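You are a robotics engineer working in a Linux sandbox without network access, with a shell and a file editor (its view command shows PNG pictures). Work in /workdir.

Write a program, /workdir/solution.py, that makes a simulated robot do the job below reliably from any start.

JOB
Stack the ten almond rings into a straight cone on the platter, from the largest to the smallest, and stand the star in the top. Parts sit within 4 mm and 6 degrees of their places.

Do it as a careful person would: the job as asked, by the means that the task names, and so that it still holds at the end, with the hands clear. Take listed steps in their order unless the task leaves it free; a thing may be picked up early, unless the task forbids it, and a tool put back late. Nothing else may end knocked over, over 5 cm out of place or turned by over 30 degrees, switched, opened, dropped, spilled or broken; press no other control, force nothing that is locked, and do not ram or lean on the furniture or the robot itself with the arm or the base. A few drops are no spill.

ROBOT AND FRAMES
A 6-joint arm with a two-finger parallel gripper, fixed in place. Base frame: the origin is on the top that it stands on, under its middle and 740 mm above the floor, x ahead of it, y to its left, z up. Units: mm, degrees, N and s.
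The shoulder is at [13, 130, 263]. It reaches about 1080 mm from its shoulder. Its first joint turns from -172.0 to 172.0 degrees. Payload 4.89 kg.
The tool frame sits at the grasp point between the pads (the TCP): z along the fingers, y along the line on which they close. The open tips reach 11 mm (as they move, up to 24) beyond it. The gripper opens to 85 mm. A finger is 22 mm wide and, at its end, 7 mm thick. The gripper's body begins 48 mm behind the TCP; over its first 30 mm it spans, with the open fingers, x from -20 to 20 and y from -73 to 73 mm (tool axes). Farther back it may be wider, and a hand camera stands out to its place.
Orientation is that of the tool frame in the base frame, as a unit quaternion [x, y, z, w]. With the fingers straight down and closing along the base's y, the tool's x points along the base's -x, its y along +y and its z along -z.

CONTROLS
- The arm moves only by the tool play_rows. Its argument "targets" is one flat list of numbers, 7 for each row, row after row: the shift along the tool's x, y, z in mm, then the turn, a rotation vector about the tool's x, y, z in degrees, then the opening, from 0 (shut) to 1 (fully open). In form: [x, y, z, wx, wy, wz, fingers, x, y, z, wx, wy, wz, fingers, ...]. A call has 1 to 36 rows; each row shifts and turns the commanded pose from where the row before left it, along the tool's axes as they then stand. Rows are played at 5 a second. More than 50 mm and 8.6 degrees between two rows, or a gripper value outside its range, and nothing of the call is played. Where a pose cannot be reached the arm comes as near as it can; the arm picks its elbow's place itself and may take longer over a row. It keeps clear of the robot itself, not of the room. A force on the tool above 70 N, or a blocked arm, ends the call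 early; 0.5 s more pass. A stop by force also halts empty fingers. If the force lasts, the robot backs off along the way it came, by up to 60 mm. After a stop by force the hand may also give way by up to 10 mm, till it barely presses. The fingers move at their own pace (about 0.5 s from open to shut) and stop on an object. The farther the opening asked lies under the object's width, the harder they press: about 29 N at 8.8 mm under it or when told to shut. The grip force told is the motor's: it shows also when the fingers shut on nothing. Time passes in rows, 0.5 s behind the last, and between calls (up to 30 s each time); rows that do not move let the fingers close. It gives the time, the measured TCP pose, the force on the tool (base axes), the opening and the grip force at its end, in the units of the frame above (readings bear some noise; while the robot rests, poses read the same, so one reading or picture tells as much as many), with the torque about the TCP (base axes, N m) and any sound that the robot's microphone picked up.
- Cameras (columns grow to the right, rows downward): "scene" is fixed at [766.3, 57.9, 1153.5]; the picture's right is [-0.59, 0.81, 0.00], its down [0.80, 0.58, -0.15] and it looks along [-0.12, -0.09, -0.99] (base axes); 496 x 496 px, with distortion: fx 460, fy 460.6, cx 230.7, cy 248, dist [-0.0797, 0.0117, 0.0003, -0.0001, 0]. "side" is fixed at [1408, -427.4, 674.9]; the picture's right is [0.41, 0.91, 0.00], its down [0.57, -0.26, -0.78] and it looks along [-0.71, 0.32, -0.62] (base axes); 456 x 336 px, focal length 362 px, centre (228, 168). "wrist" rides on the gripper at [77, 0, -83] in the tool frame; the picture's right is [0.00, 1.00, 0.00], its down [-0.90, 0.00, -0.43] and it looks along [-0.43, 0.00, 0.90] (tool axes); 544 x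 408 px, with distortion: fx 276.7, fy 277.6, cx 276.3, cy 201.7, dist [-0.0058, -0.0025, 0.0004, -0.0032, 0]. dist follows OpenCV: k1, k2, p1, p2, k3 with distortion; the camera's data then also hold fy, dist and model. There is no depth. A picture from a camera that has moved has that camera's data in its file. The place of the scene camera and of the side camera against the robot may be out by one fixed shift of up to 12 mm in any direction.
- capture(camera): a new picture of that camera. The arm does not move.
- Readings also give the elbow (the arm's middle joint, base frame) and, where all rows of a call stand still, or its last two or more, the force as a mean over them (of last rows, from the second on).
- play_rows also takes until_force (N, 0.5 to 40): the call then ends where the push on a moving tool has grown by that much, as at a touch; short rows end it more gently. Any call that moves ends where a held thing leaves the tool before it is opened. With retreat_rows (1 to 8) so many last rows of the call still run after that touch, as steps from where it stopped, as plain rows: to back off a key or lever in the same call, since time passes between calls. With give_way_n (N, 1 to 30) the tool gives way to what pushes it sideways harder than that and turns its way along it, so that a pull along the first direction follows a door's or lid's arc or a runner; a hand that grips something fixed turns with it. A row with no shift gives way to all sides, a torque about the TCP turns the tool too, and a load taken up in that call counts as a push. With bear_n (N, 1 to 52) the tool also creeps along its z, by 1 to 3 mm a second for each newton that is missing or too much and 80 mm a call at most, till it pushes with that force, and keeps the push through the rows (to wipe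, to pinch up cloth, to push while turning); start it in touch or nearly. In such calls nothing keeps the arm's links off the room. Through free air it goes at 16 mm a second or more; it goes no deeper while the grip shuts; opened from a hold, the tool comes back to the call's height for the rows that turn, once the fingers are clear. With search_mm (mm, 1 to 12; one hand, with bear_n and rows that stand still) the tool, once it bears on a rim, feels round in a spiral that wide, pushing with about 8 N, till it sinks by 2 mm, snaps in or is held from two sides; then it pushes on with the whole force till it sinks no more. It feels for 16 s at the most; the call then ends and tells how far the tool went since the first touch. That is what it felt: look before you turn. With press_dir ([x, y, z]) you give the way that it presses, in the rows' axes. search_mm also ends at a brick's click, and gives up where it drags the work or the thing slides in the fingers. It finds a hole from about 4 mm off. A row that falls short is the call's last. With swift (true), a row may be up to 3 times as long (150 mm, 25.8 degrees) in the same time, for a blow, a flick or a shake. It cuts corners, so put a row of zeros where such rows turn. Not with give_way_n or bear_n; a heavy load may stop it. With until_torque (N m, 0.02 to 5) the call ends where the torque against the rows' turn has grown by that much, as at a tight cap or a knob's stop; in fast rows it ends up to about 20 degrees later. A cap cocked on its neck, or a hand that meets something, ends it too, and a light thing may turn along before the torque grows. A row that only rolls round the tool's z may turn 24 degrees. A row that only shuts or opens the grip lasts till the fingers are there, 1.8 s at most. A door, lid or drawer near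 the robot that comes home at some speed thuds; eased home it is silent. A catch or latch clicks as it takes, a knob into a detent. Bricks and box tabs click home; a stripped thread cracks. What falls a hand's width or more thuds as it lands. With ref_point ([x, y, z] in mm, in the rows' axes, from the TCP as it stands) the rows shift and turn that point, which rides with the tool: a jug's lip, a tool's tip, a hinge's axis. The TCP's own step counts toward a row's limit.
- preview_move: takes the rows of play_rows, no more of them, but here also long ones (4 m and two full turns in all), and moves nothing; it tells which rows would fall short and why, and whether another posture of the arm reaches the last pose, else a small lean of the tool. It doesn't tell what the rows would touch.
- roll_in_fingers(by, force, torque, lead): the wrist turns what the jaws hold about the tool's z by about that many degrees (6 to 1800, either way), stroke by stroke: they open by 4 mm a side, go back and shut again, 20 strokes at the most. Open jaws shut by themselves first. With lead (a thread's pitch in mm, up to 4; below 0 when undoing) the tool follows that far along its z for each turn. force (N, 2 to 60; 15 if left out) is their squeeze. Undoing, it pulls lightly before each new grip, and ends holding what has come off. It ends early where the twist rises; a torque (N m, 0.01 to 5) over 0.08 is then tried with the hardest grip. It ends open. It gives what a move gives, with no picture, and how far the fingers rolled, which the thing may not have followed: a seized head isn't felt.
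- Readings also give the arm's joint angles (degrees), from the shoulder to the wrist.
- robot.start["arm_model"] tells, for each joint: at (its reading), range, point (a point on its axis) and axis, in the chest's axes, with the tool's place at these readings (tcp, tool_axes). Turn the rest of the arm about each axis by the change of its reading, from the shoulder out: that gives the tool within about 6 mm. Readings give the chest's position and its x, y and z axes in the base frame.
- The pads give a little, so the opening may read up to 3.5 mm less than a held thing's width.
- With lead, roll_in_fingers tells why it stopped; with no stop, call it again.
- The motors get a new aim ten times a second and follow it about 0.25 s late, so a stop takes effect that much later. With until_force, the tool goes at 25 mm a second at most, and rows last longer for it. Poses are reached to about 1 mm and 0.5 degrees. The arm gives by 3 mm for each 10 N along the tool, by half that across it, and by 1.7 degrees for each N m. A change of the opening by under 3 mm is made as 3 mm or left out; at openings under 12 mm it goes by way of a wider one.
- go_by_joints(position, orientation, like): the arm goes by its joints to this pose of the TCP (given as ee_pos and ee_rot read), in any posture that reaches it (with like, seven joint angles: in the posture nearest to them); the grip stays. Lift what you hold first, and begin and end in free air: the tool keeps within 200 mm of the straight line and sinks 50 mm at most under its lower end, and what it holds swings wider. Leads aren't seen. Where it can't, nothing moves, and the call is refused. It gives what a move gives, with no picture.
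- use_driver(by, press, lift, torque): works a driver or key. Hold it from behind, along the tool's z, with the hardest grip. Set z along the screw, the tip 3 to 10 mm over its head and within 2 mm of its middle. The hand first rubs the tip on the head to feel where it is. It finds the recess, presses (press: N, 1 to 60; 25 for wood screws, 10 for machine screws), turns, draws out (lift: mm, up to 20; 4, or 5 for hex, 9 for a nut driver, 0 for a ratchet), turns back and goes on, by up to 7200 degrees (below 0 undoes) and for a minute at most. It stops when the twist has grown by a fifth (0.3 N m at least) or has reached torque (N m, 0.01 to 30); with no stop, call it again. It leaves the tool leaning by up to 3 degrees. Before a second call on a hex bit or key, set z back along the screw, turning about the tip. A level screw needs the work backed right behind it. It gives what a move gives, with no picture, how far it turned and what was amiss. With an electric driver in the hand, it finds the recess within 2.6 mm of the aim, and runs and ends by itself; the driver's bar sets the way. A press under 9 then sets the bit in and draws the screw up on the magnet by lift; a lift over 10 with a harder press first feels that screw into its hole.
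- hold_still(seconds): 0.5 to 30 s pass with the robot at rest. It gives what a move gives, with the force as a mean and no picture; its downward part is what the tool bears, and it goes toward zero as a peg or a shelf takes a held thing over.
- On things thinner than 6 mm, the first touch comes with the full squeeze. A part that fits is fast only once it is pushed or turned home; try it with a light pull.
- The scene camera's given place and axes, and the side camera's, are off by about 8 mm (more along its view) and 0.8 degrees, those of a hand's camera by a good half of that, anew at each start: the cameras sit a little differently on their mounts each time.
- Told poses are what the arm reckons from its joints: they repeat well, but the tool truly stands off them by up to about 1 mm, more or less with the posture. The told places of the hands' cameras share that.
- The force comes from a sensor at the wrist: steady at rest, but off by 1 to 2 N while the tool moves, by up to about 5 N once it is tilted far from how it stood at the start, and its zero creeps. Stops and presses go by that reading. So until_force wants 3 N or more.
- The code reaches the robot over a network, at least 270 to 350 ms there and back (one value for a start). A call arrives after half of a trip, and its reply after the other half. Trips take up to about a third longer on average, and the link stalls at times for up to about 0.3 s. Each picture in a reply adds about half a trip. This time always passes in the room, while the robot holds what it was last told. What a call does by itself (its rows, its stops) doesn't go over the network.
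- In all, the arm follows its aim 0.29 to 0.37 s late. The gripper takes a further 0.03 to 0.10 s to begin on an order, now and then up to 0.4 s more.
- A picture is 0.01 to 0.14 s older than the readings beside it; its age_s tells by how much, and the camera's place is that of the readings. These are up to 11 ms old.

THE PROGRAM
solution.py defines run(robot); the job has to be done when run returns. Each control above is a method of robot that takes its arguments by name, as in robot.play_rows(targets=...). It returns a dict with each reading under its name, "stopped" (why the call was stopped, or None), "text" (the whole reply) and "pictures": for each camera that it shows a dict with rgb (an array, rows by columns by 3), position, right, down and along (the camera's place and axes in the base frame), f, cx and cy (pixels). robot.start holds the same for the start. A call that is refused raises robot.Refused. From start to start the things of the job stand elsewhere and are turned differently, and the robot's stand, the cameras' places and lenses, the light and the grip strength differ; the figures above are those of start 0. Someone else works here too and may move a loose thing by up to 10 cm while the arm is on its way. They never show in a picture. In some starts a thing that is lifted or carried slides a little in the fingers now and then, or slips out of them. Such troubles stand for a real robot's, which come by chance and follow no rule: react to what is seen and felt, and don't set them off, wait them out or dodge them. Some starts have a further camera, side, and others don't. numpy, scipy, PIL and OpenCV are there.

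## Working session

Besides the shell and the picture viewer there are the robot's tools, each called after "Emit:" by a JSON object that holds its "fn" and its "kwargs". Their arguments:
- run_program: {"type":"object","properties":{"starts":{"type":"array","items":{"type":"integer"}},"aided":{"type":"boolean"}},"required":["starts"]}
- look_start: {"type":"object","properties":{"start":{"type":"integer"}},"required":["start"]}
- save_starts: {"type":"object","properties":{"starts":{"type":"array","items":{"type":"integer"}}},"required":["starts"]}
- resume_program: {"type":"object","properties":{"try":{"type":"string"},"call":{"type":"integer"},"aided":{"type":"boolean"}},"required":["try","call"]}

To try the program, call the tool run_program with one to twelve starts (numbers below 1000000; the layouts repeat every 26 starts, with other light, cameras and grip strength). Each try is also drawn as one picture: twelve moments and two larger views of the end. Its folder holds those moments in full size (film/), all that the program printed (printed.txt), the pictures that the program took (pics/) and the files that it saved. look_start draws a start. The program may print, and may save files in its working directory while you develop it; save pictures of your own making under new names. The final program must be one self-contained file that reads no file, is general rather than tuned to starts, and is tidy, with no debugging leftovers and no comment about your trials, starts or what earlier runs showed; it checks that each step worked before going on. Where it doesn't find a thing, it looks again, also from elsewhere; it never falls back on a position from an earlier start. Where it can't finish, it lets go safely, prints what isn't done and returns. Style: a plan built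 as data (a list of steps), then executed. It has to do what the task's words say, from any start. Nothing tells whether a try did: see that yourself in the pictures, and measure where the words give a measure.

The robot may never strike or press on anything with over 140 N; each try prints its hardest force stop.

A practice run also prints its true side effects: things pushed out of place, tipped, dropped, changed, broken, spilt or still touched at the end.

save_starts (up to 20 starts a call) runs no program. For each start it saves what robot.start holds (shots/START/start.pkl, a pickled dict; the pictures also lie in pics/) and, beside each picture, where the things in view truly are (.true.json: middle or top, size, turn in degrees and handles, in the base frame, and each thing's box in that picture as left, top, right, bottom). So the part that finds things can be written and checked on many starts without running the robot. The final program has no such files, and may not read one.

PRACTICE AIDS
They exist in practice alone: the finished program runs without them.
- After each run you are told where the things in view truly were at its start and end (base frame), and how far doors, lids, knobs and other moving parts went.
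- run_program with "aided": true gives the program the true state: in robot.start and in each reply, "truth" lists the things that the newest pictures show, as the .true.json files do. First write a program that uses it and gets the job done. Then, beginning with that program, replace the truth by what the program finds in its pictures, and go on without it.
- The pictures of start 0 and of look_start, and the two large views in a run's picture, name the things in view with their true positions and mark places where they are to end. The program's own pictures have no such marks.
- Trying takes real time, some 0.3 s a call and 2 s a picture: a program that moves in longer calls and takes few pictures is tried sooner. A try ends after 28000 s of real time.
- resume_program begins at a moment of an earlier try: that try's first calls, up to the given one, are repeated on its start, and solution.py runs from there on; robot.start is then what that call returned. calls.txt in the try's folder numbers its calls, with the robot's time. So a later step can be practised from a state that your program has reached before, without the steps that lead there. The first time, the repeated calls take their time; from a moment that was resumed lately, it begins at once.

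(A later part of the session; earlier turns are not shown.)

```bash
cd /workdir/w && cat parts/30_room.py parts/40_arm.py
```

```text
# ---------------------------------------------------------------- what the arm can reach and must keep off

def string(a, b, count, radius):
    """Spheres (x, y, z, radius) in a row from a to b."""
    points = np.linspace(a, b, count, axis=-2)
    return np.concatenate([points, np.full(points.shape[:-1] + (1,), radius)], -1)


def hand_spheres(opening):
    """The fingers, the gripper's body and the camera as spheres in the tool's axes."""
    half, tip = opening / 2, tip_reach(opening)
    parts = [string([0, 0, -TOOL_LENGTH - 10], [0, 0, -100], 6, 44), string(CAMERA + [0, 0, -6], [45, 0, -105], 3, 31)]
    for side in (-1, 1):
        parts += [string([x, side * y, tip], [x, side * y, tip - 18], 4, 0)
                  for x in (-FINGER_WIDTH / 2, 0, FINGER_WIDTH / 2) for y in (half, half + 7.5)]
        parts += [string([0, side * (half + 8), tip - 30], [0, side * (half + 12), tip - 52], 3, 14),
                  string([0, side * (half + 12), tip - 62], [0, side * 36, -78], 3, 22)]
    return np.vstack(parts)


def part_spheres(part):
    """A ring (named by its diameter) or the topper as spheres in its own axes."""
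    if part == TOPPER:
        return np.array([[0, 0, PEG_RADIUS, PEG_RADIUS], [0, 0, COLLAR_RADIUS, COLLAR_RADIUS],
                         [0, 0, STAR_MIDDLE, STAR_RADIUS]])
    return np.insert((part - WALL) / 2 * ROUND[::5], 3, WALL / 2, axis=1)


def placed(spheres, pose):
    """The spheres moved to a pose, or to each of a stack of poses."""
    middles = pose.p[..., None, :] + spheres[:, :3] @ np.swapaxes(pose.R, -1, -2)
    return np.concatenate([middles, np.broadcast_to(spheres[:, 3:], middles.shape[:-1] + (1,))], -1)


def stacked_poses(poses):
    return Pose(np.array([pose.p for pose in poses]), np.array([pose.R for pose in poses]))


def arm_postures(poses):
    """For a stack of tool poses: whether the joints allow it, the last joint's angle, and the arm as spheres."""
    def dot(a, b):
        return (a * b).sum(-1)

    along = poses.R[..., 2]
    wrist = poses.p - TOOL_LENGTH * along
    reach = wrist - SHOULDER
    radius = np.hypot(reach[:, 0], reach[:, 1])
    swivel = np.degrees(np.arctan2(reach[:, 1], reach[:, 0]) - np.arcsin(np.minimum(WRIST_OFFSET / radius, 1)))
    out, side = heading(swivel), heading(swivel + 90)
    link = unit(np.cross(along, side) + 1e-9)
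    knuckle = wrist - WRIST_LINK * link - WRIST_OFFSET * side
    ahead, above = dot(knuckle - SHOULDER, out), knuckle[:, 2] - SHOULDER[2]
    bend = np.arccos(np.clip((ahead ** 2 + above ** 2 - UPPER_ARM ** 2 - FOREARM ** 2) / (2 * UPPER_ARM * FOREARM), -1, 1))
    lean = np.arctan2(ahead, above) - np.arctan2(FOREARM * np.sin(bend), UPPER_ARM + FOREARM * np.cos(bend))
    elbow = SHOULDER + UPPER_ARM * (np.sin(lean)[:, None] * out + np.cos(lean)[:, None] * UP)
    lean, bend = np.degrees(lean), np.degrees(bend)
    flex = lean + bend - np.degrees(np.arctan2(-link[:, 2], dot(link, out)))
    roll = np.degrees(np.arctan2(dot(np.cross(poses.R[..., 0], link), along), -dot(link, poses.R[..., 0])))
    upper = np.concatenate([string(SHOULDER + 138 * side, elbow + 138 * side, 22, 50),
                            string(SHOULDER + 0 * side, SHOULDER + 138 * side, 3, 66),
                            string(SHOULDER + 0 * side, SHOULDER * [1, 1, 0] + 0 * side, 5, 72)], 1)
    lower = np.concatenate([string(elbow + 138 * side, elbow, 5, 60), string(elbow, knuckle, 16, 42),
                            string(knuckle - 15 * side, knuckle + 134 * side, 4, 46),
                            string(wrist - (WRIST_LINK + 15) * link, wrist, 4, 46)], 1)
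    allowed = ((radius > WRIST_OFFSET + 15) & (12 < bend) & (bend < 157.8) & (-55 < flex) & (flex < 260)
               & (abs(dot(along, side)) < 0.9) & (abs(roll) < 168)
               & (np.linalg.norm(upper[..., :2] - POLE, axis=-1).min(1) > 108))
    return allowed, roll, upper, lower


def box_distance(*outside):
    """Distance to a box, from how far a point is beyond its faces along each of its axes."""
    outside = np.array(outside)
    return np.linalg.norm(np.maximum(outside, 0), axis=0) + np.minimum(outside.max(0), 0)


def part_distance(part, points):
    """Distance to a ring or the topper from points given in its own axes."""
    x, y, z = np.moveaxis(points, -1, 0)
    radius = np.hypot(x, y)
    if part != TOPPER:
        return box_distance(abs(radius - (part - WALL) / 2) - WALL / 2, abs(z) - RING_HEIGHT / 2)
    off_star = abs(y) - STAR_THICKNESS / 2
    return np.min([box_distance(radius - PEG_RADIUS, np.maximum(-z, z - COLLAR_TOP)),
                   box_distance(radius - COLLAR_RADIUS, np.maximum(PEG_LENGTH - z, z - COLLAR_TOP)),
                   box_distance(abs(x) - 0.6 * STAR_RADIUS, off_star, abs(z - STAR_MIDDLE) - STAR_RADIUS),
                   box_distance(abs(x) - STAR_RADIUS, off_star, abs(z - STAR_MIDDLE - 4) - 5)], 0)


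def seat_height(part):
    """The height of a ring's middle, or of the topper's foot, in the finished cone."""
    if part == TOPPER:
        return PLATTER_FLOOR + RING_HEIGHT * len(DIAMETERS) - PEG_LENGTH
    return PLATTER_FLOOR + RING_HEIGHT * (DIAMETERS.index(part) + 0.5)


class Room:
    """Where the things on the table were last seen."""

    def __init__(self):
        self.platter = self.card = None
        self.parts = {}
        self.floor = CARD_HEIGHT

    def distance(self, points):
        """Distance from each point to the nearest thing on the table."""
        found = [np.full(points.shape[:-1], np.inf)]
        if self.platter:
            radius = np.linalg.norm((points - self.platter.p)[..., :2], axis=-1)
            found.append(box_distance(abs(radius - PLATTER_RADIUS + 4.5) - 4.5, points[..., 2] - PLATTER_RIM))
        if self.card:
            x, y, z = np.moveaxis((points - self.card.p) @ self.card.R, -1, 0)
            slope = np.array([CARD_TOP - CARD_FRONT, CARD_HEIGHT])
            length, (run, rise) = np.linalg.norm(slope), unit(slope)
            up_card, off_card = (y - CARD_FRONT) * run + z * rise, (y - CARD_FRONT) * rise - z * run
            found.append(box_distance(abs(x) - CARD_WIDTH / 2, up_card - length, abs(off_card - 1) - 2))
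        found += [part_distance(part, (points - pose.p) @ pose.R) for part, pose in self.parts.items()]
        return np.min(found, 0)

    def clearances(self, poses, spheres, floor):
        """For a stack of tool poses: the room left round the hand's spheres and round the arm (-inf out of reach)."""
        def room_round(balls, lowest):
            return (np.minimum(self.distance(balls[..., :3]), balls[..., 2] - lowest) - balls[..., 3]).min(1)

        allowed, _, upper, lower = arm_postures(poses)
        hand = placed(spheres, poses)
        bulk = hand[:, spheres[:, 3] > 0, None]
        own = np.linalg.norm(bulk[..., :3] - upper[:, None, :, :3], axis=-1) - bulk[..., 3] - upper[:, None, :, 3]
        arm = room_round(np.concatenate([upper[:, :22], lower], 1), 0)
        return room_round(hand, floor), np.where(allowed & (own.min((1, 2)) > OWN_MARGIN), arm, -np.inf)

# ---------------------------------------------------------------- moving

def between(a, b, step, turn_step=7.5):
    """Evenly spaced poses from a (left out) to b."""
    spin = Rotation.from_matrix(b.R @ a.R.T).as_rotvec(degrees=True)
    count = int(np.ceil(max(np.linalg.norm(b.p - a.p) / step, np.linalg.norm(spin) / turn_step, 1e-6)))
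    return [Pose(a.p + (b.p - a.p) * k / count, turn(spin, k / count) @ a.R) for k in range(1, count + 1)]


def sweep(a, b, step, curved, long_way):
    """Poses from a to b, straight or round the first joint, turning about the vertical either way round."""
    quaternion = Rotation.from_matrix(b.R @ a.R.T).as_quat()
    twist = (np.degrees(2 * np.arctan2(quaternion[2], quaternion[3])) + 180) % 360 - 180
    twist -= 360 * np.copysign(long_way, twist)
    rest = Rotation.from_matrix(turn(UP, -twist) @ b.R @ a.R.T).as_rotvec(degrees=True)
    arc = bearing(b.p - SHOULDER) - bearing(a.p - SHOULDER) if curved else 0.0
    start, end = a.p - SHOULDER, turn(UP, -arc) @ (b.p - SHOULDER)
    length = np.hypot(np.linalg.norm(end - start), np.radians(arc) * max(apart(a.p, SHOULDER), apart(b.p, SHOULDER)))
    count = int(np.ceil(max(length / step, np.hypot(twist, np.linalg.norm(rest)) / 7.5, 1e-6)))
    return [Pose(SHOULDER + turn(UP, arc * t) @ (start + (end - start) * t), turn(UP, twist * t) @ turn(rest, t) @ a.R)
            for t in np.arange(1, count + 1) / count]


def routes(start, goal, step):
    """Ways from start to goal, the lowest and shortest first, and last those drawn in to an easy reach."""
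    def drawn_in(pose, most, height):
        radius = apart(pose.p, SHOULDER)
        place = pose.p + (pose.p - SHOULDER) / radius * np.clip(600 - radius, -most, most)
        return Pose(at_height(place, height or pose.p[2]), pose.R)

    lowest = max(start.p[2], goal.p[2])
    heights = [None, lowest] + [z for z in (130, 200, 280, 370, 460) if z > lowest + 20]
    for most, height in itertools.product((0, 150), heights):
        a, b = drawn_in(start, most, height), drawn_in(goal, most, height)
        for long_way, curved in itertools.product((False, True), repeat=2):
            yield between(start, a, step) + sweep(a, b, step, curved, long_way) + between(b, goal, step)


class Arm:
    """The robot's arm, gripper and hand camera."""

    def __init__(self, robot, room):
        self.robot, self.room = robot, room
        self.reading = robot.start
        self.asked = min(float(robot.start["opening"]), FULL_OPENING)
        self.load = np.zeros((0, 4))
        self.mount = np.zeros(6)

    @property
    def pose(self):
        return Pose(np.array(self.reading["ee_pos"], float), Rotation.from_quat(self.reading["ee_rot"]).as_matrix())

    def picture(self):
        view = View(self.robot.capture(camera="wrist")["pictures"]["wrist"])
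        view.correct(self.mount)
        view.mask_hand(self.pose, self.reading["opening"])
        return view

    def play(self, poses, **options):
        """Follow the poses, one a row; tell why the robot stopped early, if it did."""
        for first in range(0, len(poses), 36):
            rows, last = [], self.pose
            for pose in poses[first:first + 36]:
                change = compose(inverse(last), pose)
                rows += [*change.p, *Rotation.from_matrix(change.R).as_rotvec(degrees=True), self.asked / FULL_OPENING]
                last = pose
            self.reading = self.robot.play_rows(targets=[float(value) for value in rows], **options)
            if self.reading["stopped"]:
                return self.reading["stopped"]
            if np.linalg.norm(self.pose.p - last.p) > 10:
                return "the arm fell short"
        return None

    def follow(self, poses):
        stopped = self.play(poses)
        if stopped:
            raise Trouble(stopped)

    def slide(self, goal, step=20.0):
        """A short straight move."""
        self.follow(between(self.pose, goal, step))

    def creep(self, goal):
        """Creep to the goal or onto what is in the way; tell how far short of the goal that is."""
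        way, touch = unit(goal.p - self.pose.p), np.inf
        for _ in range(4):
            stopped = self.play(between(self.pose, goal, 2.0), until_force=3.0)
            dbg("low", self.pose.p - goal.p, self.reading["force"], stopped and stopped[-40:])  # DBG
            if not stopped:
                return 0.0
            if "force" not in stopped:
                raise Trouble(stopped)
            short = (goal.p - self.pose.p) @ way
            if short < 5 or touch - short < 1.5:
                break
            touch = short
            self.slide(shifted(self.pose, -4 * way))
        return short

    def open_to(self, width):
        self.asked = float(np.clip(width, 0, FULL_OPENING))
        self.play([self.pose])

    def room_at(self, poses):
        """By how much the hand and the arm keep their margins for free travel at each pose."""
        spheres = np.vstack([hand_spheres(self.asked), self.load])
        hand, arm = self.room.clearances(stacked_poses(poses), spheres, self.room.floor)
        return np.array([hand - TRAVEL_MARGIN, arm - ARM_MARGIN])

    def route_to(self, goal):
        """A free way to the goal, or None.  Where an end of it is tight, the way may be as tight near that end."""
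        for route in routes(self.pose, goal, 32.0 if len(self.load) else 45.0):
            poses = [self.pose] + route
            stack, room = stacked_poses(poses), self.room_at(poses)
            least = np.zeros_like(room)
            for end in (0, -1):
                near = np.linalg.norm(stack.p - stack.p[end], axis=1) < np.array([[70], [250]])
                least = np.minimum(least, np.where(near, room[:, [end]] - 0.5, 0))
            if (room >= least).all() and abs(np.diff(arm_postures(stack)[1])).max() < 60:
                return route
        return None

    def travel(self, goals, tight=False):
        """Go to the first of the goals that a free way leads to, and tell which it is."""
        room = self.room_at(goals).min(0)
        for index in np.flatnonzero(np.isfinite(room) if tight else room >= 0)[:8]:
            route = self.route_to(goals[index])
            if route:
                self.follow(route)
                return index
        raise NoWay("no free way for the arm")

    def look(self, target, distance, slant, yaw=None, unlike=()):
        """Take a picture of the target from about this distance, slant off the vertical, and direction."""
        if yaw is None:
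            yaw = bearing(self.pose.R[:, 1]) - 90
        options = sorted(itertools.product(range(-180, 180, 20), range(-15, min(46, 76 - slant), 15), (0, 50, 100)),
                         key=lambda o: abs(o[0]) + 4 * abs(o[1]) + 1.5 * o[2])
        sight = turn([0, 1, 0], -SIGHT_SLANT) @ UP
        goals = []
        for more_yaw, more_slant, farther in options:
            axes = hand_axes(yaw + more_yaw, SIGHT_SLANT - slant - more_slant)
            if all(angle_between(axes @ sight, target - view.pose.p) > 22 for view in unlike):
                goals.append(Pose(target - axes @ (CAMERA + (distance + farther) * sight), axes))
        self.travel(goals)
        return self.picture()

    def look_round(self, target, distance, slant, turns):
        """Views of the target from several directions, starting on the side that the wrist is turned to."""
        way = 1 if arm_postures(stacked_poses([self.pose]))[1][0] > 0 else -1
        views = []
        for by in turns:
            with suppress(NoWay):
                views.append(self.look(target, distance, slant, bearing(target - SHOULDER) + way * by, views))
        if len(views) < 2:
            raise NoWay("the arm cannot look at it from two sides")
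        return views
```

```bash
cd /workdir/w && cat parts/50_grasp.py; sed -n 1,260p parts/60_job.py
```

```text
# ---------------------------------------------------------------- ways to hold the parts

Grasp = namedtuple("Grasp", "hand width opening cost")


def pads_on(spot, axes, width, inset, behind):
    """The hand's pose that puts the pads on a spot, inset from their lower side and behind their tips."""
    on_pad = [-np.sign(axes[2, 0]) * (FINGER_WIDTH / 2 - inset), 0, tip_reach(width) - behind]
    return Pose(spot - axes @ on_pad, axes)


def pads_down_to(spot, axes, width, depth):
    """As pads_on, with the fingers' lowest corner at this depth below the spot."""
    sine, cosine = abs(axes[2, 0]), abs(axes[2, 2])
    inset = min(FINGER_WIDTH / 2, depth / max(2 * sine, 1e-6))
    return pads_on(spot, axes, width, inset, (depth - inset * sine) / cosine)


def ring_grasps(diameter, leans):
    """Holds on a ring's wall, or across a small ring, in the ring's axes; leaning ones reach farther."""
    sides = [-1, 1] * (diameter >= 72) + [0] * (diameter <= 72)
    grasps = []
    for yaw, lean, way, side in itertools.product(range(0, 360, 15), leans, (-1, 1), sides):
        axes = hand_axes(yaw, way * lean)
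        width = WALL if side else diameter
        hand = pads_down_to(side * (diameter - WALL) / 2 * axes[:, 1], axes, width, 4.2)
        if lean or way > 0:
            grasps.append(Grasp(hand, width, width + 12, 0.25 * lean + abs(side) * (2 + 15 * lean / diameter)))
    return grasps


def topper_grasp(hand, radius, cost):
    """A list of this hold on the topper's collar or peg, empty if the shut fingers would meet the rest of it."""
    fingers = placed(hand_spheres(2 * radius + 3), hand)
    free = (part_distance(TOPPER, fingers[:, :3]) - fingers[:, 3]).min() > 1
    return [Grasp(hand, 2 * radius, 2 * radius + 20, cost)] * int(free)


def collar_grasps(pose):
    """Holds on the collar from the star's side, which leave the peg free to go into the cone."""
    grasps = []
    for yaw, lean in itertools.product(range(0, 360, 10), range(-80, 81, 10)):
        axes = hand_axes(yaw, lean)
        cost = (lean ** 2 + angle_between(pose.R @ axes[:, 2], -UP) ** 2) / 200 + 2 * abs(axes[0, 1]) * (abs(lean) < 30)
        hand = pads_on(COLLAR_MIDDLE * UP, axes, 2 * COLLAR_RADIUS, max(6.5, 11 - abs(lean) / 5), 3.5 + abs(lean) / 50)
        grasps += topper_grasp(hand, COLLAR_RADIUS, cost)
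    return grasps


def fetching_grasps(pose):
    """Holds from above on a lying topper's collar or peg, good for moving it but not for seating it."""
    grasps = []
    spots = ((COLLAR_MIDDLE, COLLAR_RADIUS, 0), (PEG_LENGTH / 3, PEG_RADIUS, 5), (1.0, PEG_RADIUS, 9))
    pads = ((5, 4.0, 0), (9, 2.5, 2), (12, 2.2, 3))
    for (height, radius, cost), (inset, behind, more), yaw, lean in itertools.product(
            spots, pads, (-5, 0, 5, 175, 180, 185), range(-60, 61, 3)):
        axes = hand_axes(bearing(pose.R[:, 2]) + yaw, lean)
        hand = compose(inverse(pose), pads_on(pose.p + height * pose.R[:, 2], axes, 2 * radius, inset, behind))
        grasps += topper_grasp(hand, radius, cost + more + abs(lean) / 10 + 2 * bool(yaw % 180))
    return grasps


def way_out(part, pose):
    """The direction from which the hand comes to a part, and in which it lifts it."""
    return UP if part == TOPPER else unit(UP + pose.R[:, 2])


def hover_height(part):
    return 72.0 if part == TOPPER else 48.0


def centred(in_hand, part, grasp):
    """A part's pose in the tool's axes once the closing fingers have drawn it to their middle."""
    planned = inverse(grasp.hand)
    if part == TOPPER:
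        spot = COLLAR_MIDDLE * UP
        axes = swing(in_hand.R[:, 2], in_hand.R[:, 2] * [1, 0, 1] + planned.R[:, 2] * [0, 1, 0]) @ in_hand.R
        collar = (in_hand.p + in_hand.R @ spot) * [1, 0, 1] + (planned.p + planned.R @ spot) * [0, 1, 0]
        return Pose(collar - axes @ spot, axes)
    offset = planned.p[1] - 110 / part * np.sign(planned.p[1]) * (grasp.width == WALL)
    return Pose(np.array([in_hand.p[0], offset, in_hand.p[2]]), in_hand.R)


def fit_in_hand(view, part, grasp, hand, expected):
    """The pose of a held part, which may have slid between the pads or swung about them."""
    closing = hand.R[:, 1]
    across = unit(np.cross(closing, expected.R[:, 2]))
    pads = Pose(hand.p + 0.8 * tip_reach(grasp.width) * hand.R[:, 2],
                np.column_stack([across, closing, np.cross(across, closing)]))
    swings = [(0, 10), (0, -10), (0, 20), (0, -20)]
    if part == TOPPER:
        outline, slack = topper_outline, (3, 0.3, 3, 0.5, 6, 6)
    elif grasp.width == part:
        outline, slack = squashed(ring_outline(part), hand, 0.04), (4, 1, 4, 1, 4, 0)
    else:
        outline, slack = squashed(ring_outline(part), hand, 0.058), (4, 1, 2, 6, 4, 0)
        droop = -np.sign((expected.p - pads.p) @ closing) * np.sign(pads.R[2, 2])
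        swings = [(droop * angle, 0) for angle in (7, 14, 21, 30)] + swings[:2]
    fits = []
    for about_across, about_closing in [(0, 0)] + swings:
        guess = nudged(expected, np.array([0, 0, 0, about_across, about_closing, 0.0]), pads)
        fits.append(fit_outline([view], outline, guess, slack, (6, 4, 2.5, 2), pads))
    return max(fits, key=lambda fit: fit.support + 0.04 * (fit is fits[0]))

# ---------------------------------------------------------------- knowing the table

class Survey:
    """Finds the things on the table with the hand camera and keeps the room's map true."""

    def __init__(self, arm):
        self.arm, self.room = arm, arm.room
        self.stacked = []
        self.homes = {}
        self.crust = 0.5

    def find_platter(self):
        places = [self.room.platter.p] if self.room.platter else []
        places += [SHOULDER * [1, 1, 0] + reach * heading(way) for reach, way in TABLE_PLACES]
        for (distance, slant), place in itertools.product(((600, 10), (480, 30)), places):
            with suppress(NoWay):
                platter = find_platter(self.arm.look(place, distance, slant, bearing(place - SHOULDER)), place, 450)
                if platter:
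                    self.move_platter(platter)
                    return
        raise Trouble("the platter is not to be seen")

    def calibrate(self, sights, outline):
        """Find the hand camera's mounting error from views of the platter: (direction, distance, slant)."""
        platter = self.room.platter
        views = [self.arm.look(platter.p, distance, slant, bearing(platter.p - SHOULDER) + yaw)
                 for yaw, distance, slant in sights]
        mount, platter, misfits = calibrate(views, platter, outline)
        dbg("cal", mount, platter.p, misfits)  # DBG
        dbg("mount", Pose(mount, np.eye(3)), platter)  # DBG
        if misfits.max() > 0.6:
            self.find_platter()
            raise Trouble("the views of the platter disagree")
        self.arm.mount, self.room.platter = mount, platter
        return views

    def find_card(self):
        for sights in CARD_SIGHTS:
            self.room.card = find_card(self.calibrate(sights, rim_outline), self.room.platter)
            if self.room.card:
                self.room.floor = 32.0
                return
        raise Trouble("the card is not to be seen")

    def search_places(self):
        """Places round the platter to look at, first those to either side as seen from the card."""
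        along = bearing(self.room.card.R[:, 0])
        return [self.room.platter.p + reach * heading(along + way) for reach, way in SEARCH_PLACES]

    def scan(self, place, distance):
        """Look at a place and note the loose parts round it."""
        view = self.arm.look(at_height(place, 0), distance, 10, bearing(place - SHOULDER))
        self.note_rings(view, place, 380.0)
        for red, _ in topper_blobs(view)[::-1]:
            collar = view.on_plane(red, COLLAR_RADIUS)[0]
            if TOPPER not in self.stacked and apart(collar, place) < 380.0:
                self.room.parts[TOPPER] = Pose(at_height(collar, 0), np.eye(3))

    def note_rings(self, view, place, reach):
        loose = [diameter for diameter in DIAMETERS if diameter not in self.stacked]
        best = {}
        for _, diameter, middle in ring_candidates(view, place, reach, loose, RING_REST)[:25] if loose else []:
            fit = fit_outline([view], ring_outline(diameter), Pose(middle, np.eye(3)), (10, 10, 0, 0, 0, 0), (4, 3))
            if fit.support > 0.7 and fit.support * fit.seen > best.get(diameter, 0.5):
                best[diameter], self.room.parts[diameter] = fit.support * fit.seen, fit.pose
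        for diameter in best:
            middle = self.room.parts[diameter].p
            self.homes.setdefault(diameter, middle)
            if best[diameter] == max(best.values()):
                wall = view.project(middle + (diameter - WALL) / 2 * ROUND)
                self.crust = np.median(view.sample(view.crust, wall[view.sees(wall)]))

    def map_table(self):
        for place in self.search_places()[:2]:
            self.scan(place, 480.0)
        dbg("map", list(self.room.parts))  # DBG

    def whereabouts(self, part):
        """Places where a part may be: where it last was, wherever a search shows it, and on the cone."""
        places = self.search_places()
        if part in self.room.parts:
            places.insert(0, self.room.parts[part].p)
            yield places[0]
        for place in places:
            self.room.parts.pop(part, None)
            with suppress(NoWay):
                self.scan(place, 400.0)
            if part in self.room.parts:
                yield self.room.parts[part].p
        yield at_height(self.room.platter.p, seat_height(part))

    def measure(self, part, thorough=False):
        """Find a loose part's pose; give the close views in which its whole outline shows."""
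        for place in self.whereabouts(part):
            with suppress(NoWay):
                fit, views = self.sight_topper(place) if part == TOPPER else self.sight_ring(part, place, thorough)
                dbg("meas", part, fit)  # DBG
                if fit.support > SURE[part == TOPPER] and fit.seen > (0.5 if views else 0.1):
                    self.room.parts[part] = fit.pose
                    return views
        raise Trouble("it is not to be found")

    def sight_topper(self, place):
        views = self.arm.look_round(place + 22 * UP, 175, 30, (-70, 0, 70))
        return fit_topper(views, place + COLLAR_RADIUS * UP), views

    def sight_ring(self, diameter, place, thorough):
        """One view does for a ring that lies flat; in doubt it is looked at from all round."""
        if apart(place, self.room.platter.p) < 50:
            with suppress(Trouble):
                if np.linalg.norm(self.check_ring(diameter)) < 8:
                    return Fit(self.room.parts[diameter], 1.0, 1.0), []
        views = [self.arm.look(place, 250, 15)]
        self.note_rings(views[0], place, 160.0)
        guess = self.room.parts.get(diameter, Pose(place, np.eye(3)))
        fit = fit_outline(views, ring_outline(diameter), guess, RING_SLACK, (6, 4, 2.5))
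        if not thorough and fit.support > SURE[0] and fit.seen > 0.5:
            return fit, views
        views += self.arm.look_round(guess.p + 15 * UP, 280, 55, (-135, -45, 45, 135))
        self.room.parts.pop(diameter, None)
        askew = fit_askew_ring(views, diameter, guess.p, self.room, self.crust)
        fit = fit_outline(views, ring_outline(diameter), askew.pose, (4, 4, 4, 6, 6, 0), (4, 2.5))
        dbg("askew", askew, fit)  # DBG
        return (fit, views[:1]) if askew.seen > 0.8 and fit.support > SURE[0] else (askew, [])

    def track_platter(self, view):
        """Update the place of the platter, and of the cone on it; tell whether the view shows it."""
        fit = fit_outline([view], band_outline, self.room.platter, (10, 10, 0, 0, 0, 0), (8, 4, 3))
        dbg("plat", fit)  # DBG
        if fit.support < 0.5 or fit.support * fit.seen < 0.18:
            return False
        self.move_platter(fit.pose)
        return True

    def move_platter(self, pose):
        for part in self.stacked:
            self.room.parts[part] = shifted(self.room.parts[part], pose.p - self.room.platter.p)
        self.room.platter = pose

    def look_at_cone(self):
        """A view down the cone's axis, wherever the platter now stands."""
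        for _ in range(3):
            before = self.room.platter.p
            view = self.arm.look(before, 277 + RING_HEIGHT * len(self.stacked) / 2, 0)
            if not self.track_platter(view):
                self.find_platter()
            elif apart(before, self.room.platter.p) < 5:
                return view
        raise Trouble("the platter could not be measured")

    def seat(self, part):
        """Where the part belongs: a ring over the platter's middle, the topper over the top ring's."""
        below = self.room.parts[DIAMETERS[-1]] if part == TOPPER else self.room.platter
        return at_height(below.p, seat_height(part))

    def check_ring(self, diameter):
        """Look at the top ring's hole; tell how far it is off the platter's middle."""
        view = self.look_at_cone()
        guess = Pose(self.seat(diameter), np.eye(3))
        fit = fit_outline([view], ring_outline(diameter, hole_only=True), guess, (10, 10, 0, 0, 0, 0), (8, 4, 2.5),
                          tolerance=2.2)
        dbg("check", fit, round(apart(fit.pose.p, guess.p), 1))  # DBG
        if fit.support < 0.6:
            raise Trouble("the ring is not on the cone")
        axes = self.room.parts.get(diameter, guess).R
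        self.room.parts[diameter] = Pose(fit.pose.p, swing(axes[:, 2], UP) @ axes)
        return fit.pose.p - guess.p

    def rings_astray(self):
        """The stacked rings whose grooves, seen from the sides and then once more, are off the platter's middle."""
        views, astray = [], [part for part in self.stacked if part != TOPPER]
        for turns in ((-115, 0, 115), (-140, -60, 60)):
            if astray:
                middle = self.room.platter.p + RING_HEIGHT * len(self.stacked) / 2 * UP
                views += self.arm.look_round(middle, 260, 65, turns)
                band = fit_outline(views, band_outline, self.room.platter, (10, 10, 2, 0, 0, 0), (8, 4, 3))
                if band.support < 0.4:
                    self.look_at_cone()
                    raise Trouble("the platter is not where it was")
                fits = {ring: fit_outline(views, groove_outline(ring), Pose(self.seat(ring), np.eye(3)),
                                          (8, 8, 1.5, 0, 0, 0), (5, 4, 3, 2)) for ring in astray}
                dbg("cone", band, *fits.values())  # DBG
                astray = [ring for ring, fit in fits.items() if fit.support > 0.5 and apart(fit.pose.p, band.pose.p) > ASTRAY]
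        return astray


# ---------------------------------------------------------------- taking and placing

Held = namedtuple("Held", "part pose grasp origin")


class Job:
    """The steps that move things."""

    def __init__(self, robot):
        self.room = Room()
        self.arm = Arm(robot, self.room)
        self.survey = Survey(self.arm)
        self.stacked = self.survey.stacked
        self.held = None
        self.in_doubt = False
        self.blocked, self.slipped = [], []

    def rise(self):
        pose = self.arm.pose
        self.arm.slide(Pose(at_height(pose.p, max(pose.p[2], CARD_HEIGHT + 135)), pose.R), 45.0)

    def staging(self, part, origin):
        """The shift from a part's seat to where it waits: beside the cone, on the side that it comes from."""
        way = unit((origin.p - self.room.platter.p) * [1, 1, 0])
        return 48 * UP + (PLATTER_RADIUS + (COLLAR_RADIUS if part == TOPPER else part / 2)) * way

    def placings(self, held):
        """The hand's poses that seat a part held so; first those turned least, with the cone not behind the part."""
        hands = [compose(Pose(self.survey.seat(held.part), turn(UP, yaw)), inverse(held.pose)) for yaw in range(0, 360, 15)]
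        aside = self.staging(held.part, held.origin)
        hand, arm = self.room.clearances(stacked_poses(hands), hand_spheres(held.grasp.opening), 0.0)
        free = ((hand > (-5 if held.part == TOPPER else -1.5)) & (arm > ARM_MARGIN)
                & (self.arm.room_at([shifted(hand, aside) for hand in hands]).min(0) > 0))
        roll = arm_postures(stacked_poses([self.arm.pose] + hands))[1]
        behind = np.maximum(np.cross(stacked_poses(hands).R[..., 1], unit(aside * [1, 1, 0]))[:, 2], 0.2)
        return [hands[k] for k in np.argsort(abs(roll[1:] - roll[0]) + 0.5 * abs(roll[1:]) + 400 * behind) if free[k]]

    def ranked(self, grasps, part, pose):
        """The holds on a part at this pose that the arm reaches with room for the fingers, the best first."""
        hands = stacked_poses([compose(pose, grasp.hand) for grasp in grasps])
        costs = np.array([grasp.cost for grasp in grasps])
        for opening in {grasp.opening for grasp in grasps}:
            which = np.array([grasp.opening == opening for grasp in grasps])
            rooms = [self.room.clearances(Pose(hands.p[which] + lift * way_out(part, pose), hands.R[which]),
                                          hand_spheres(opening), 0.0) for lift in (0, 8, 20, hover_height(part))]
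            hand, arm = np.min(rooms, 0)
            costs[which] += np.where((hand > 1) & (arm > 1), 2 * np.clip(5 - hand, 0, 5) + 0.05 * np.clip(70 - arm, 0, 70)
                                     + 1.5 * np.clip(ARM_MARGIN - arm, 0, ARM_MARGIN), np.inf)
        roll = arm_postures(hands)[1]
        costs += 0.015 * abs(roll - arm_postures(stacked_poses([self.arm.pose]))[1]) + 0.01 * abs(roll)
        if part != TOPPER:
            outward = (hands.p - pose.p) * [1, 1, 0] / ((part - WALL) / 2)
            costs += 10 * np.clip(outward @ self.room.card.R[:, 1] + 0.2, 0, 1)
        for failed in self.blocked:
            alike = (np.linalg.norm(hands.p - failed.p, axis=1) < 35) & (abs(hands.R[..., 1] @ failed.R[:, 1]) > 0.85)
            costs += 15 * alike
        return [grasps[k] for k in np.argsort(costs) if np.isfinite(costs[k])]

    def seating_grasps(self, part, pose):
        """The best few holds with which a part at this pose can be both taken and seated."""
        if apart(pose.p, self.room.platter.p) < PLATTER_RADIUS or part != TOPPER and tilt_of(pose) > LEVEL:
            return []
        grasps = self.ranked(collar_grasps(pose) if part == TOPPER else ring_grasps(part, SEATING_LEANS), part, pose)
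        return list(itertools.islice((g for g in grasps if self.placings(Held(part, inverse(g.hand), g, pose))), 6))

    def pick(self, part, grasps, views):
        """Grip the part and lift it; the views that measured it are checked from just above it."""
        arm, pose = self.arm, self.room.parts[part]
        if not grasps:
            raise Trouble("there is no way to grip it")
        way, height = way_out(part, pose), hover_height(part)
        grasps = [grasp for grasp in grasps if grasp.opening == grasps[0].opening]
        arm.open_to(grasps[0].opening)
```

```bash
cd /workdir/w && sed -n 261,700p parts/60_job.py
```

```text
        grasp = grasps[arm.travel([shifted(compose(pose, g.hand), height * way) for g in grasps], tight=True)]
        if views:
            view = arm.picture()
            outline, slack = (topper_outline, TOPPER_SLACK) if part == TOPPER else (ring_outline(part), RING_SLACK)
            fit = fit_outline(views + [view], outline, pose, slack, (4, 2.5, 2))
            here = fit_outline([view], outline, fit.pose, np.full(6, 0.01), (3,))
            dbg("hover", here, fit)  # DBG
            if here.support < 0.3:
                raise Trouble("it has been moved")
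            pose = self.room.parts[part] = fit.pose
        hand = compose(pose, grasp.hand)
        dbg("grasp", hand.p, round(angle_between(hand.R[:, 2], -UP)), grasp.width)  # DBG
        arm.slide(shifted(hand, (height - 12) * way))
        if arm.creep(hand) > 2.0:
            self.blocked.append(hand)
            raise Trouble("a finger came down on something")
        self.grip(part, grasp)
        self.held = Held(part, centred(compose(inverse(arm.pose), pose), part, grasp), grasp, pose)
        del self.room.parts[part]
        arm.load = placed(part_spheres(part), self.held.pose)
        arm.slide(shifted(arm.pose, 55 * way), 12.0)

    def grip(self, part, grasp):
        """Close the fingers, a little tighter or looser each time, till the squeeze is firm but gentle."""
        wanted = SQUEEZE + FIRMER * (part in self.slipped)
        pinch, stiffness = (4.5, 2.5) if grasp.width == part else (2.3, 4.5)
        pinch += (wanted - SQUEEZE) / stiffness
        for _ in range(6):
            self.arm.open_to(grasp.width - pinch)
            force = self.arm.reading["grasp_force"]
            dbg("grip", round(pinch, 1), self.arm.reading["opening"], force)  # DBG
            if abs(force - wanted) < SQUEEZE_SPAN or part == TOPPER and force > wanted:
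                return
            self.arm.open_to(grasp.opening)
            pinch += np.clip((wanted - force) / stiffness, -2.0, 9.0 / stiffness)
        raise Trouble("the fingers found nothing")

    def check_hold(self):
        """Take note if the held part has slid in the fingers; lay a ring down if it hangs from them."""
        part, hand = self.held.part, self.arm.pose
        if self.arm.reading["grasp_force"] < 2:
            raise Trouble("it is no longer in the fingers")
        expected = compose(hand, self.held.pose)
        fit = fit_in_hand(self.arm.picture(), part, self.held.grasp, hand, expected)
        dbg("inhand", expected, fit)  # DBG
        sure = fit.support > 0.5
        if sure and np.linalg.norm((fit.pose.p - expected.p) * [1, 1, 0.6]) > 2.2:
            self.held = self.held._replace(pose=compose(inverse(hand), fit.pose))
        if part != TOPPER and (tilt_of(fit.pose) > LEVEL or not sure) and self.slipped.count(part) < 2:
            self.slipped.append(part)
            self.set_aside()
            raise Trouble("it has swung in the fingers")

    def seating(self):
        """The hand's poses that seat the held part; without any, the part is laid down."""
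        hands = self.placings(self.held)
        if not hands:
            self.set_aside()
            raise Trouble("it cannot be seated as it is held")
        return hands

    def place(self, allowance):
        """Set the held part on the cone, aiming off by the allowance, which is given in the hand's axes."""
        arm, part = self.arm, self.held.part
        sunk = PEG_LENGTH if part == TOPPER else 0.0
        hands = self.seating()
        hand = hands[arm.travel([shifted(hand, self.staging(part, self.held.origin)) for hand in hands])]
        self.check_hold()
        axes = swing(hand.R @ self.held.pose.R[:, 2], UP) @ hand.R @ self.held.pose.R

        def seated():
            return compose(Pose(self.survey.seat(part) + hand.R @ allowance * [1, 1, 0], axes), inverse(self.held.pose))

        arm.travel([raised(seated(), sunk + 28)], tight=True)
        if not self.survey.track_platter(arm.picture()):
            self.survey.look_at_cone()
            arm.travel([raised(seated(), sunk + 28)], tight=True)
        arm.slide(raised(seated(), max(8, sunk + 4)), 8.0)
        short = arm.creep(raised(seated(), -2.5)) - 2.5
        dbg("down", round(short, 1), arm.reading["force"], compose(arm.pose, self.held.pose))  # DBG
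        if part == TOPPER and short > 8.5:
            arm.slide(raised(arm.pose, 40))
            self.set_aside()
            raise Trouble("the peg has not gone in")
        self.release()

    def release(self):
        arm = self.arm
        self.room.parts[self.held.part] = compose(arm.pose, self.held.pose)
        opening, self.held, arm.load = self.held.grasp.opening, None, np.zeros((0, 4))
        arm.open_to(opening)
        arm.slide(raised(arm.pose, 75), 15.0)

    def resting_places(self):
        """Poses on the sheets, where rings were, in which the held part can be laid down and taken again."""
        part, in_hand, grasp, origin = self.held
        axes = origin.R if part == TOPPER else swing(origin.R[:, 2], UP) @ origin.R
        spheres = placed(part_spheres(part), Pose(np.zeros(3), axes))
        height = SHEET_TOP - (spheres[:, 2] - spheres[:, 3]).min() if part == TOPPER else RING_REST
        homes = sorted(self.survey.homes.items(), key=lambda home: (home[0] != part, -home[0]))
        for (_, spot), yaw in itertools.product(homes, (0, 60, -60, 120, -120, 180)):
            there = Pose(at_height(spot, height), turn(UP, yaw) @ axes)
            hand = compose(there, inverse(in_hand))
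            load = np.vstack([hand_spheres(grasp.opening), self.arm.load])
            hand_room, arm_room = self.room.clearances(stacked_poses([hand, raised(hand, 60)]), load, -10.0)
            if hand_room.min() > 5 and arm_room.min() > ARM_MARGIN and self.seating_grasps(part, there):
                yield there

    def set_aside(self):
        """Lay the held part down on a free place, or else where it was taken from."""
        there = next(self.resting_places(), self.held.origin)
        hand = compose(there, inverse(self.held.pose))
        dbg("aside", there, hand)  # DBG
        self.arm.travel([raised(hand, 60)], tight=True)
        self.arm.slide(raised(hand, 25))
        self.arm.creep(raised(hand, -8))
        self.release()

    def move_aside(self, part, views):
        """Take a part with any hold, and lay it down on a free place."""
        pose = self.room.parts[part]
        grasps = collar_grasps(pose) + fetching_grasps(pose) if part == TOPPER else ring_grasps(part, MOVING_LEANS)
        self.pick(part, self.ranked(grasps, part, pose), views)
        self.set_aside()

    def take(self, part):
        """Pick a part up with a hold that can seat it; one that lies awkwardly is first moved aside."""
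        if self.held:
            self.set_aside()
        for _ in range(4):
            views = self.survey.measure(part, self.in_doubt)
            grasps = self.seating_grasps(part, self.room.parts[part])
            if not grasps:
                self.move_aside(part, views)
            if self.in_doubt:
                self.check_cone()
            elif grasps:
                self.pick(part, grasps, views)
                return
        raise Trouble("there is no good way to take it")

    def stack(self, diameter):
        """Put a ring on the cone, and set it again with the same hold till it lies in the middle."""
        self.take(diameter)
        _, _, grasp, origin = self.held
        allowance = np.zeros(3)
        for again in range(4):
            if again:
                self.pick(diameter, [grasp], [])
                self.held = self.held._replace(origin=origin)
            self.place(allowance)
            axes = self.arm.pose.R
            miss = self.survey.check_ring(diameter)
            if np.linalg.norm(miss) < SEATED:
                self.stacked.append(diameter)
                return
            allowance -= miss @ axes * [0.5, 0.8, 0.5]
        raise Trouble("it will not stay in the middle")

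    def crown(self, part):
        """Stand the topper in the top ring, and see that it is upright and all the way in."""
        self.take(part)
        self.place(np.zeros(3))
        fit, _ = self.survey.sight_topper(self.survey.seat(part))
        dbg("crown", Pose(self.survey.seat(part), np.eye(3)), fit)  # DBG
        if fit.support < SURE[1]:
            raise Trouble("the star is not on the cone")
        self.room.parts[part] = fit.pose
        miss = fit.pose.p + COLLAR_TOP * fit.pose.R[:, 2] - at_height(self.room.platter.p, seat_height(part) + COLLAR_TOP)
        if np.linalg.norm(miss) > ASTRAY or tilt_of(fit.pose) > LEVEL:
            raise Trouble("the star is not straight in the top")
        self.stacked.append(part)

    def check_cone(self):
        """See that no ring has been pushed off its place; if one has, take the cone down as far as that."""
        astray = self.survey.rings_astray()
        if self.in_doubt and self.stacked and self.stacked[-1] != TOPPER:
            top = self.stacked.pop()
            if np.linalg.norm(self.survey.check_ring(top)) > ASTRAY:
                astray.append(top)
            self.stacked.append(top)
        if not astray:
            self.in_doubt = False
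            return
        while astray[0] in self.stacked:
            part = self.stacked.pop()
            if part != TOPPER:
                self.survey.check_ring(part)
            self.move_aside(part, [])
        raise Trouble(f"the {astray[0]} mm ring had left its place")

    def recover(self):
        """After a trouble: note where a lost part fell, and lift the hand clear."""
        arm = self.arm
        self.in_doubt = bool(self.survey.homes)
        if self.held and arm.reading["grasp_force"] < 2:
            part, fallen = self.held.part, compose(arm.pose, self.held.pose)
            dbg("lost", part, fallen)  # DBG
            self.slipped.append(part)
            self.room.parts[part] = Pose(at_height(fallen.p, RING_REST), np.eye(3))
            self.held, arm.load = None, np.zeros((0, 4))
        with suppress(Trouble):
            arm.slide(raised(arm.pose, max(25, 110 - arm.pose.p[2])), 15.0)

    def retire(self):
        """Lay down whatever is still held, and take the hand well clear."""
        if self.held:
            self.set_aside()
        if self.room.card:
            self.arm.look(self.room.platter.p, 480, 0)


# ---------------------------------------------------------------- the plan

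Step = namedtuple("Step", "text action arguments part", defaults=((), None))


def make_plan(job):
    plan = [
        Step("lift the hand above the table", job.rise),
        Step("find the platter", job.survey.find_platter),
        Step("find the card", job.survey.find_card),
        Step("calibrate the hand camera", job.survey.calibrate, (CLOSE_SIGHTS, band_outline)),
        Step("find the loose parts", job.survey.map_table),
    ]
    for part in DIAMETERS + [TOPPER]:
        if part == TOPPER:
            plan.append(Step("stand the star in the top", job.crown, (part,), part))
        else:
            plan.append(Step(f"stack the {part} mm ring", job.stack, (part,), part))
        if part in CONE_CHECKS:
            plan.append(Step("check that the cone is straight", job.check_cone))
    return plan + [Step("take the hand clear", job.retire)]


def run(robot):
    job = Job(robot)
    plan = make_plan(job)
    number, failures = 0, [0] * len(plan)
    while number < len(plan) and failures[number] < ATTEMPTS:
        step = plan[number]
        try:
            step.action(*step.arguments)
            number += 1
        except (Trouble, robot.Refused) as trouble:
            print(f"{step.text}: {trouble}")
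            failures[number] += 1
            job.recover()
            number = min([number] + [k for k, other in enumerate(plan) if other.part and other.part not in job.stacked])
    if number == len(plan):
        print("The cone is stacked and the star stands in its top.")
        return
    with suppress(Trouble, robot.Refused):
        job.retire()
    print("Not done: " + "; ".join(step.text for step in plan[number:]))
```

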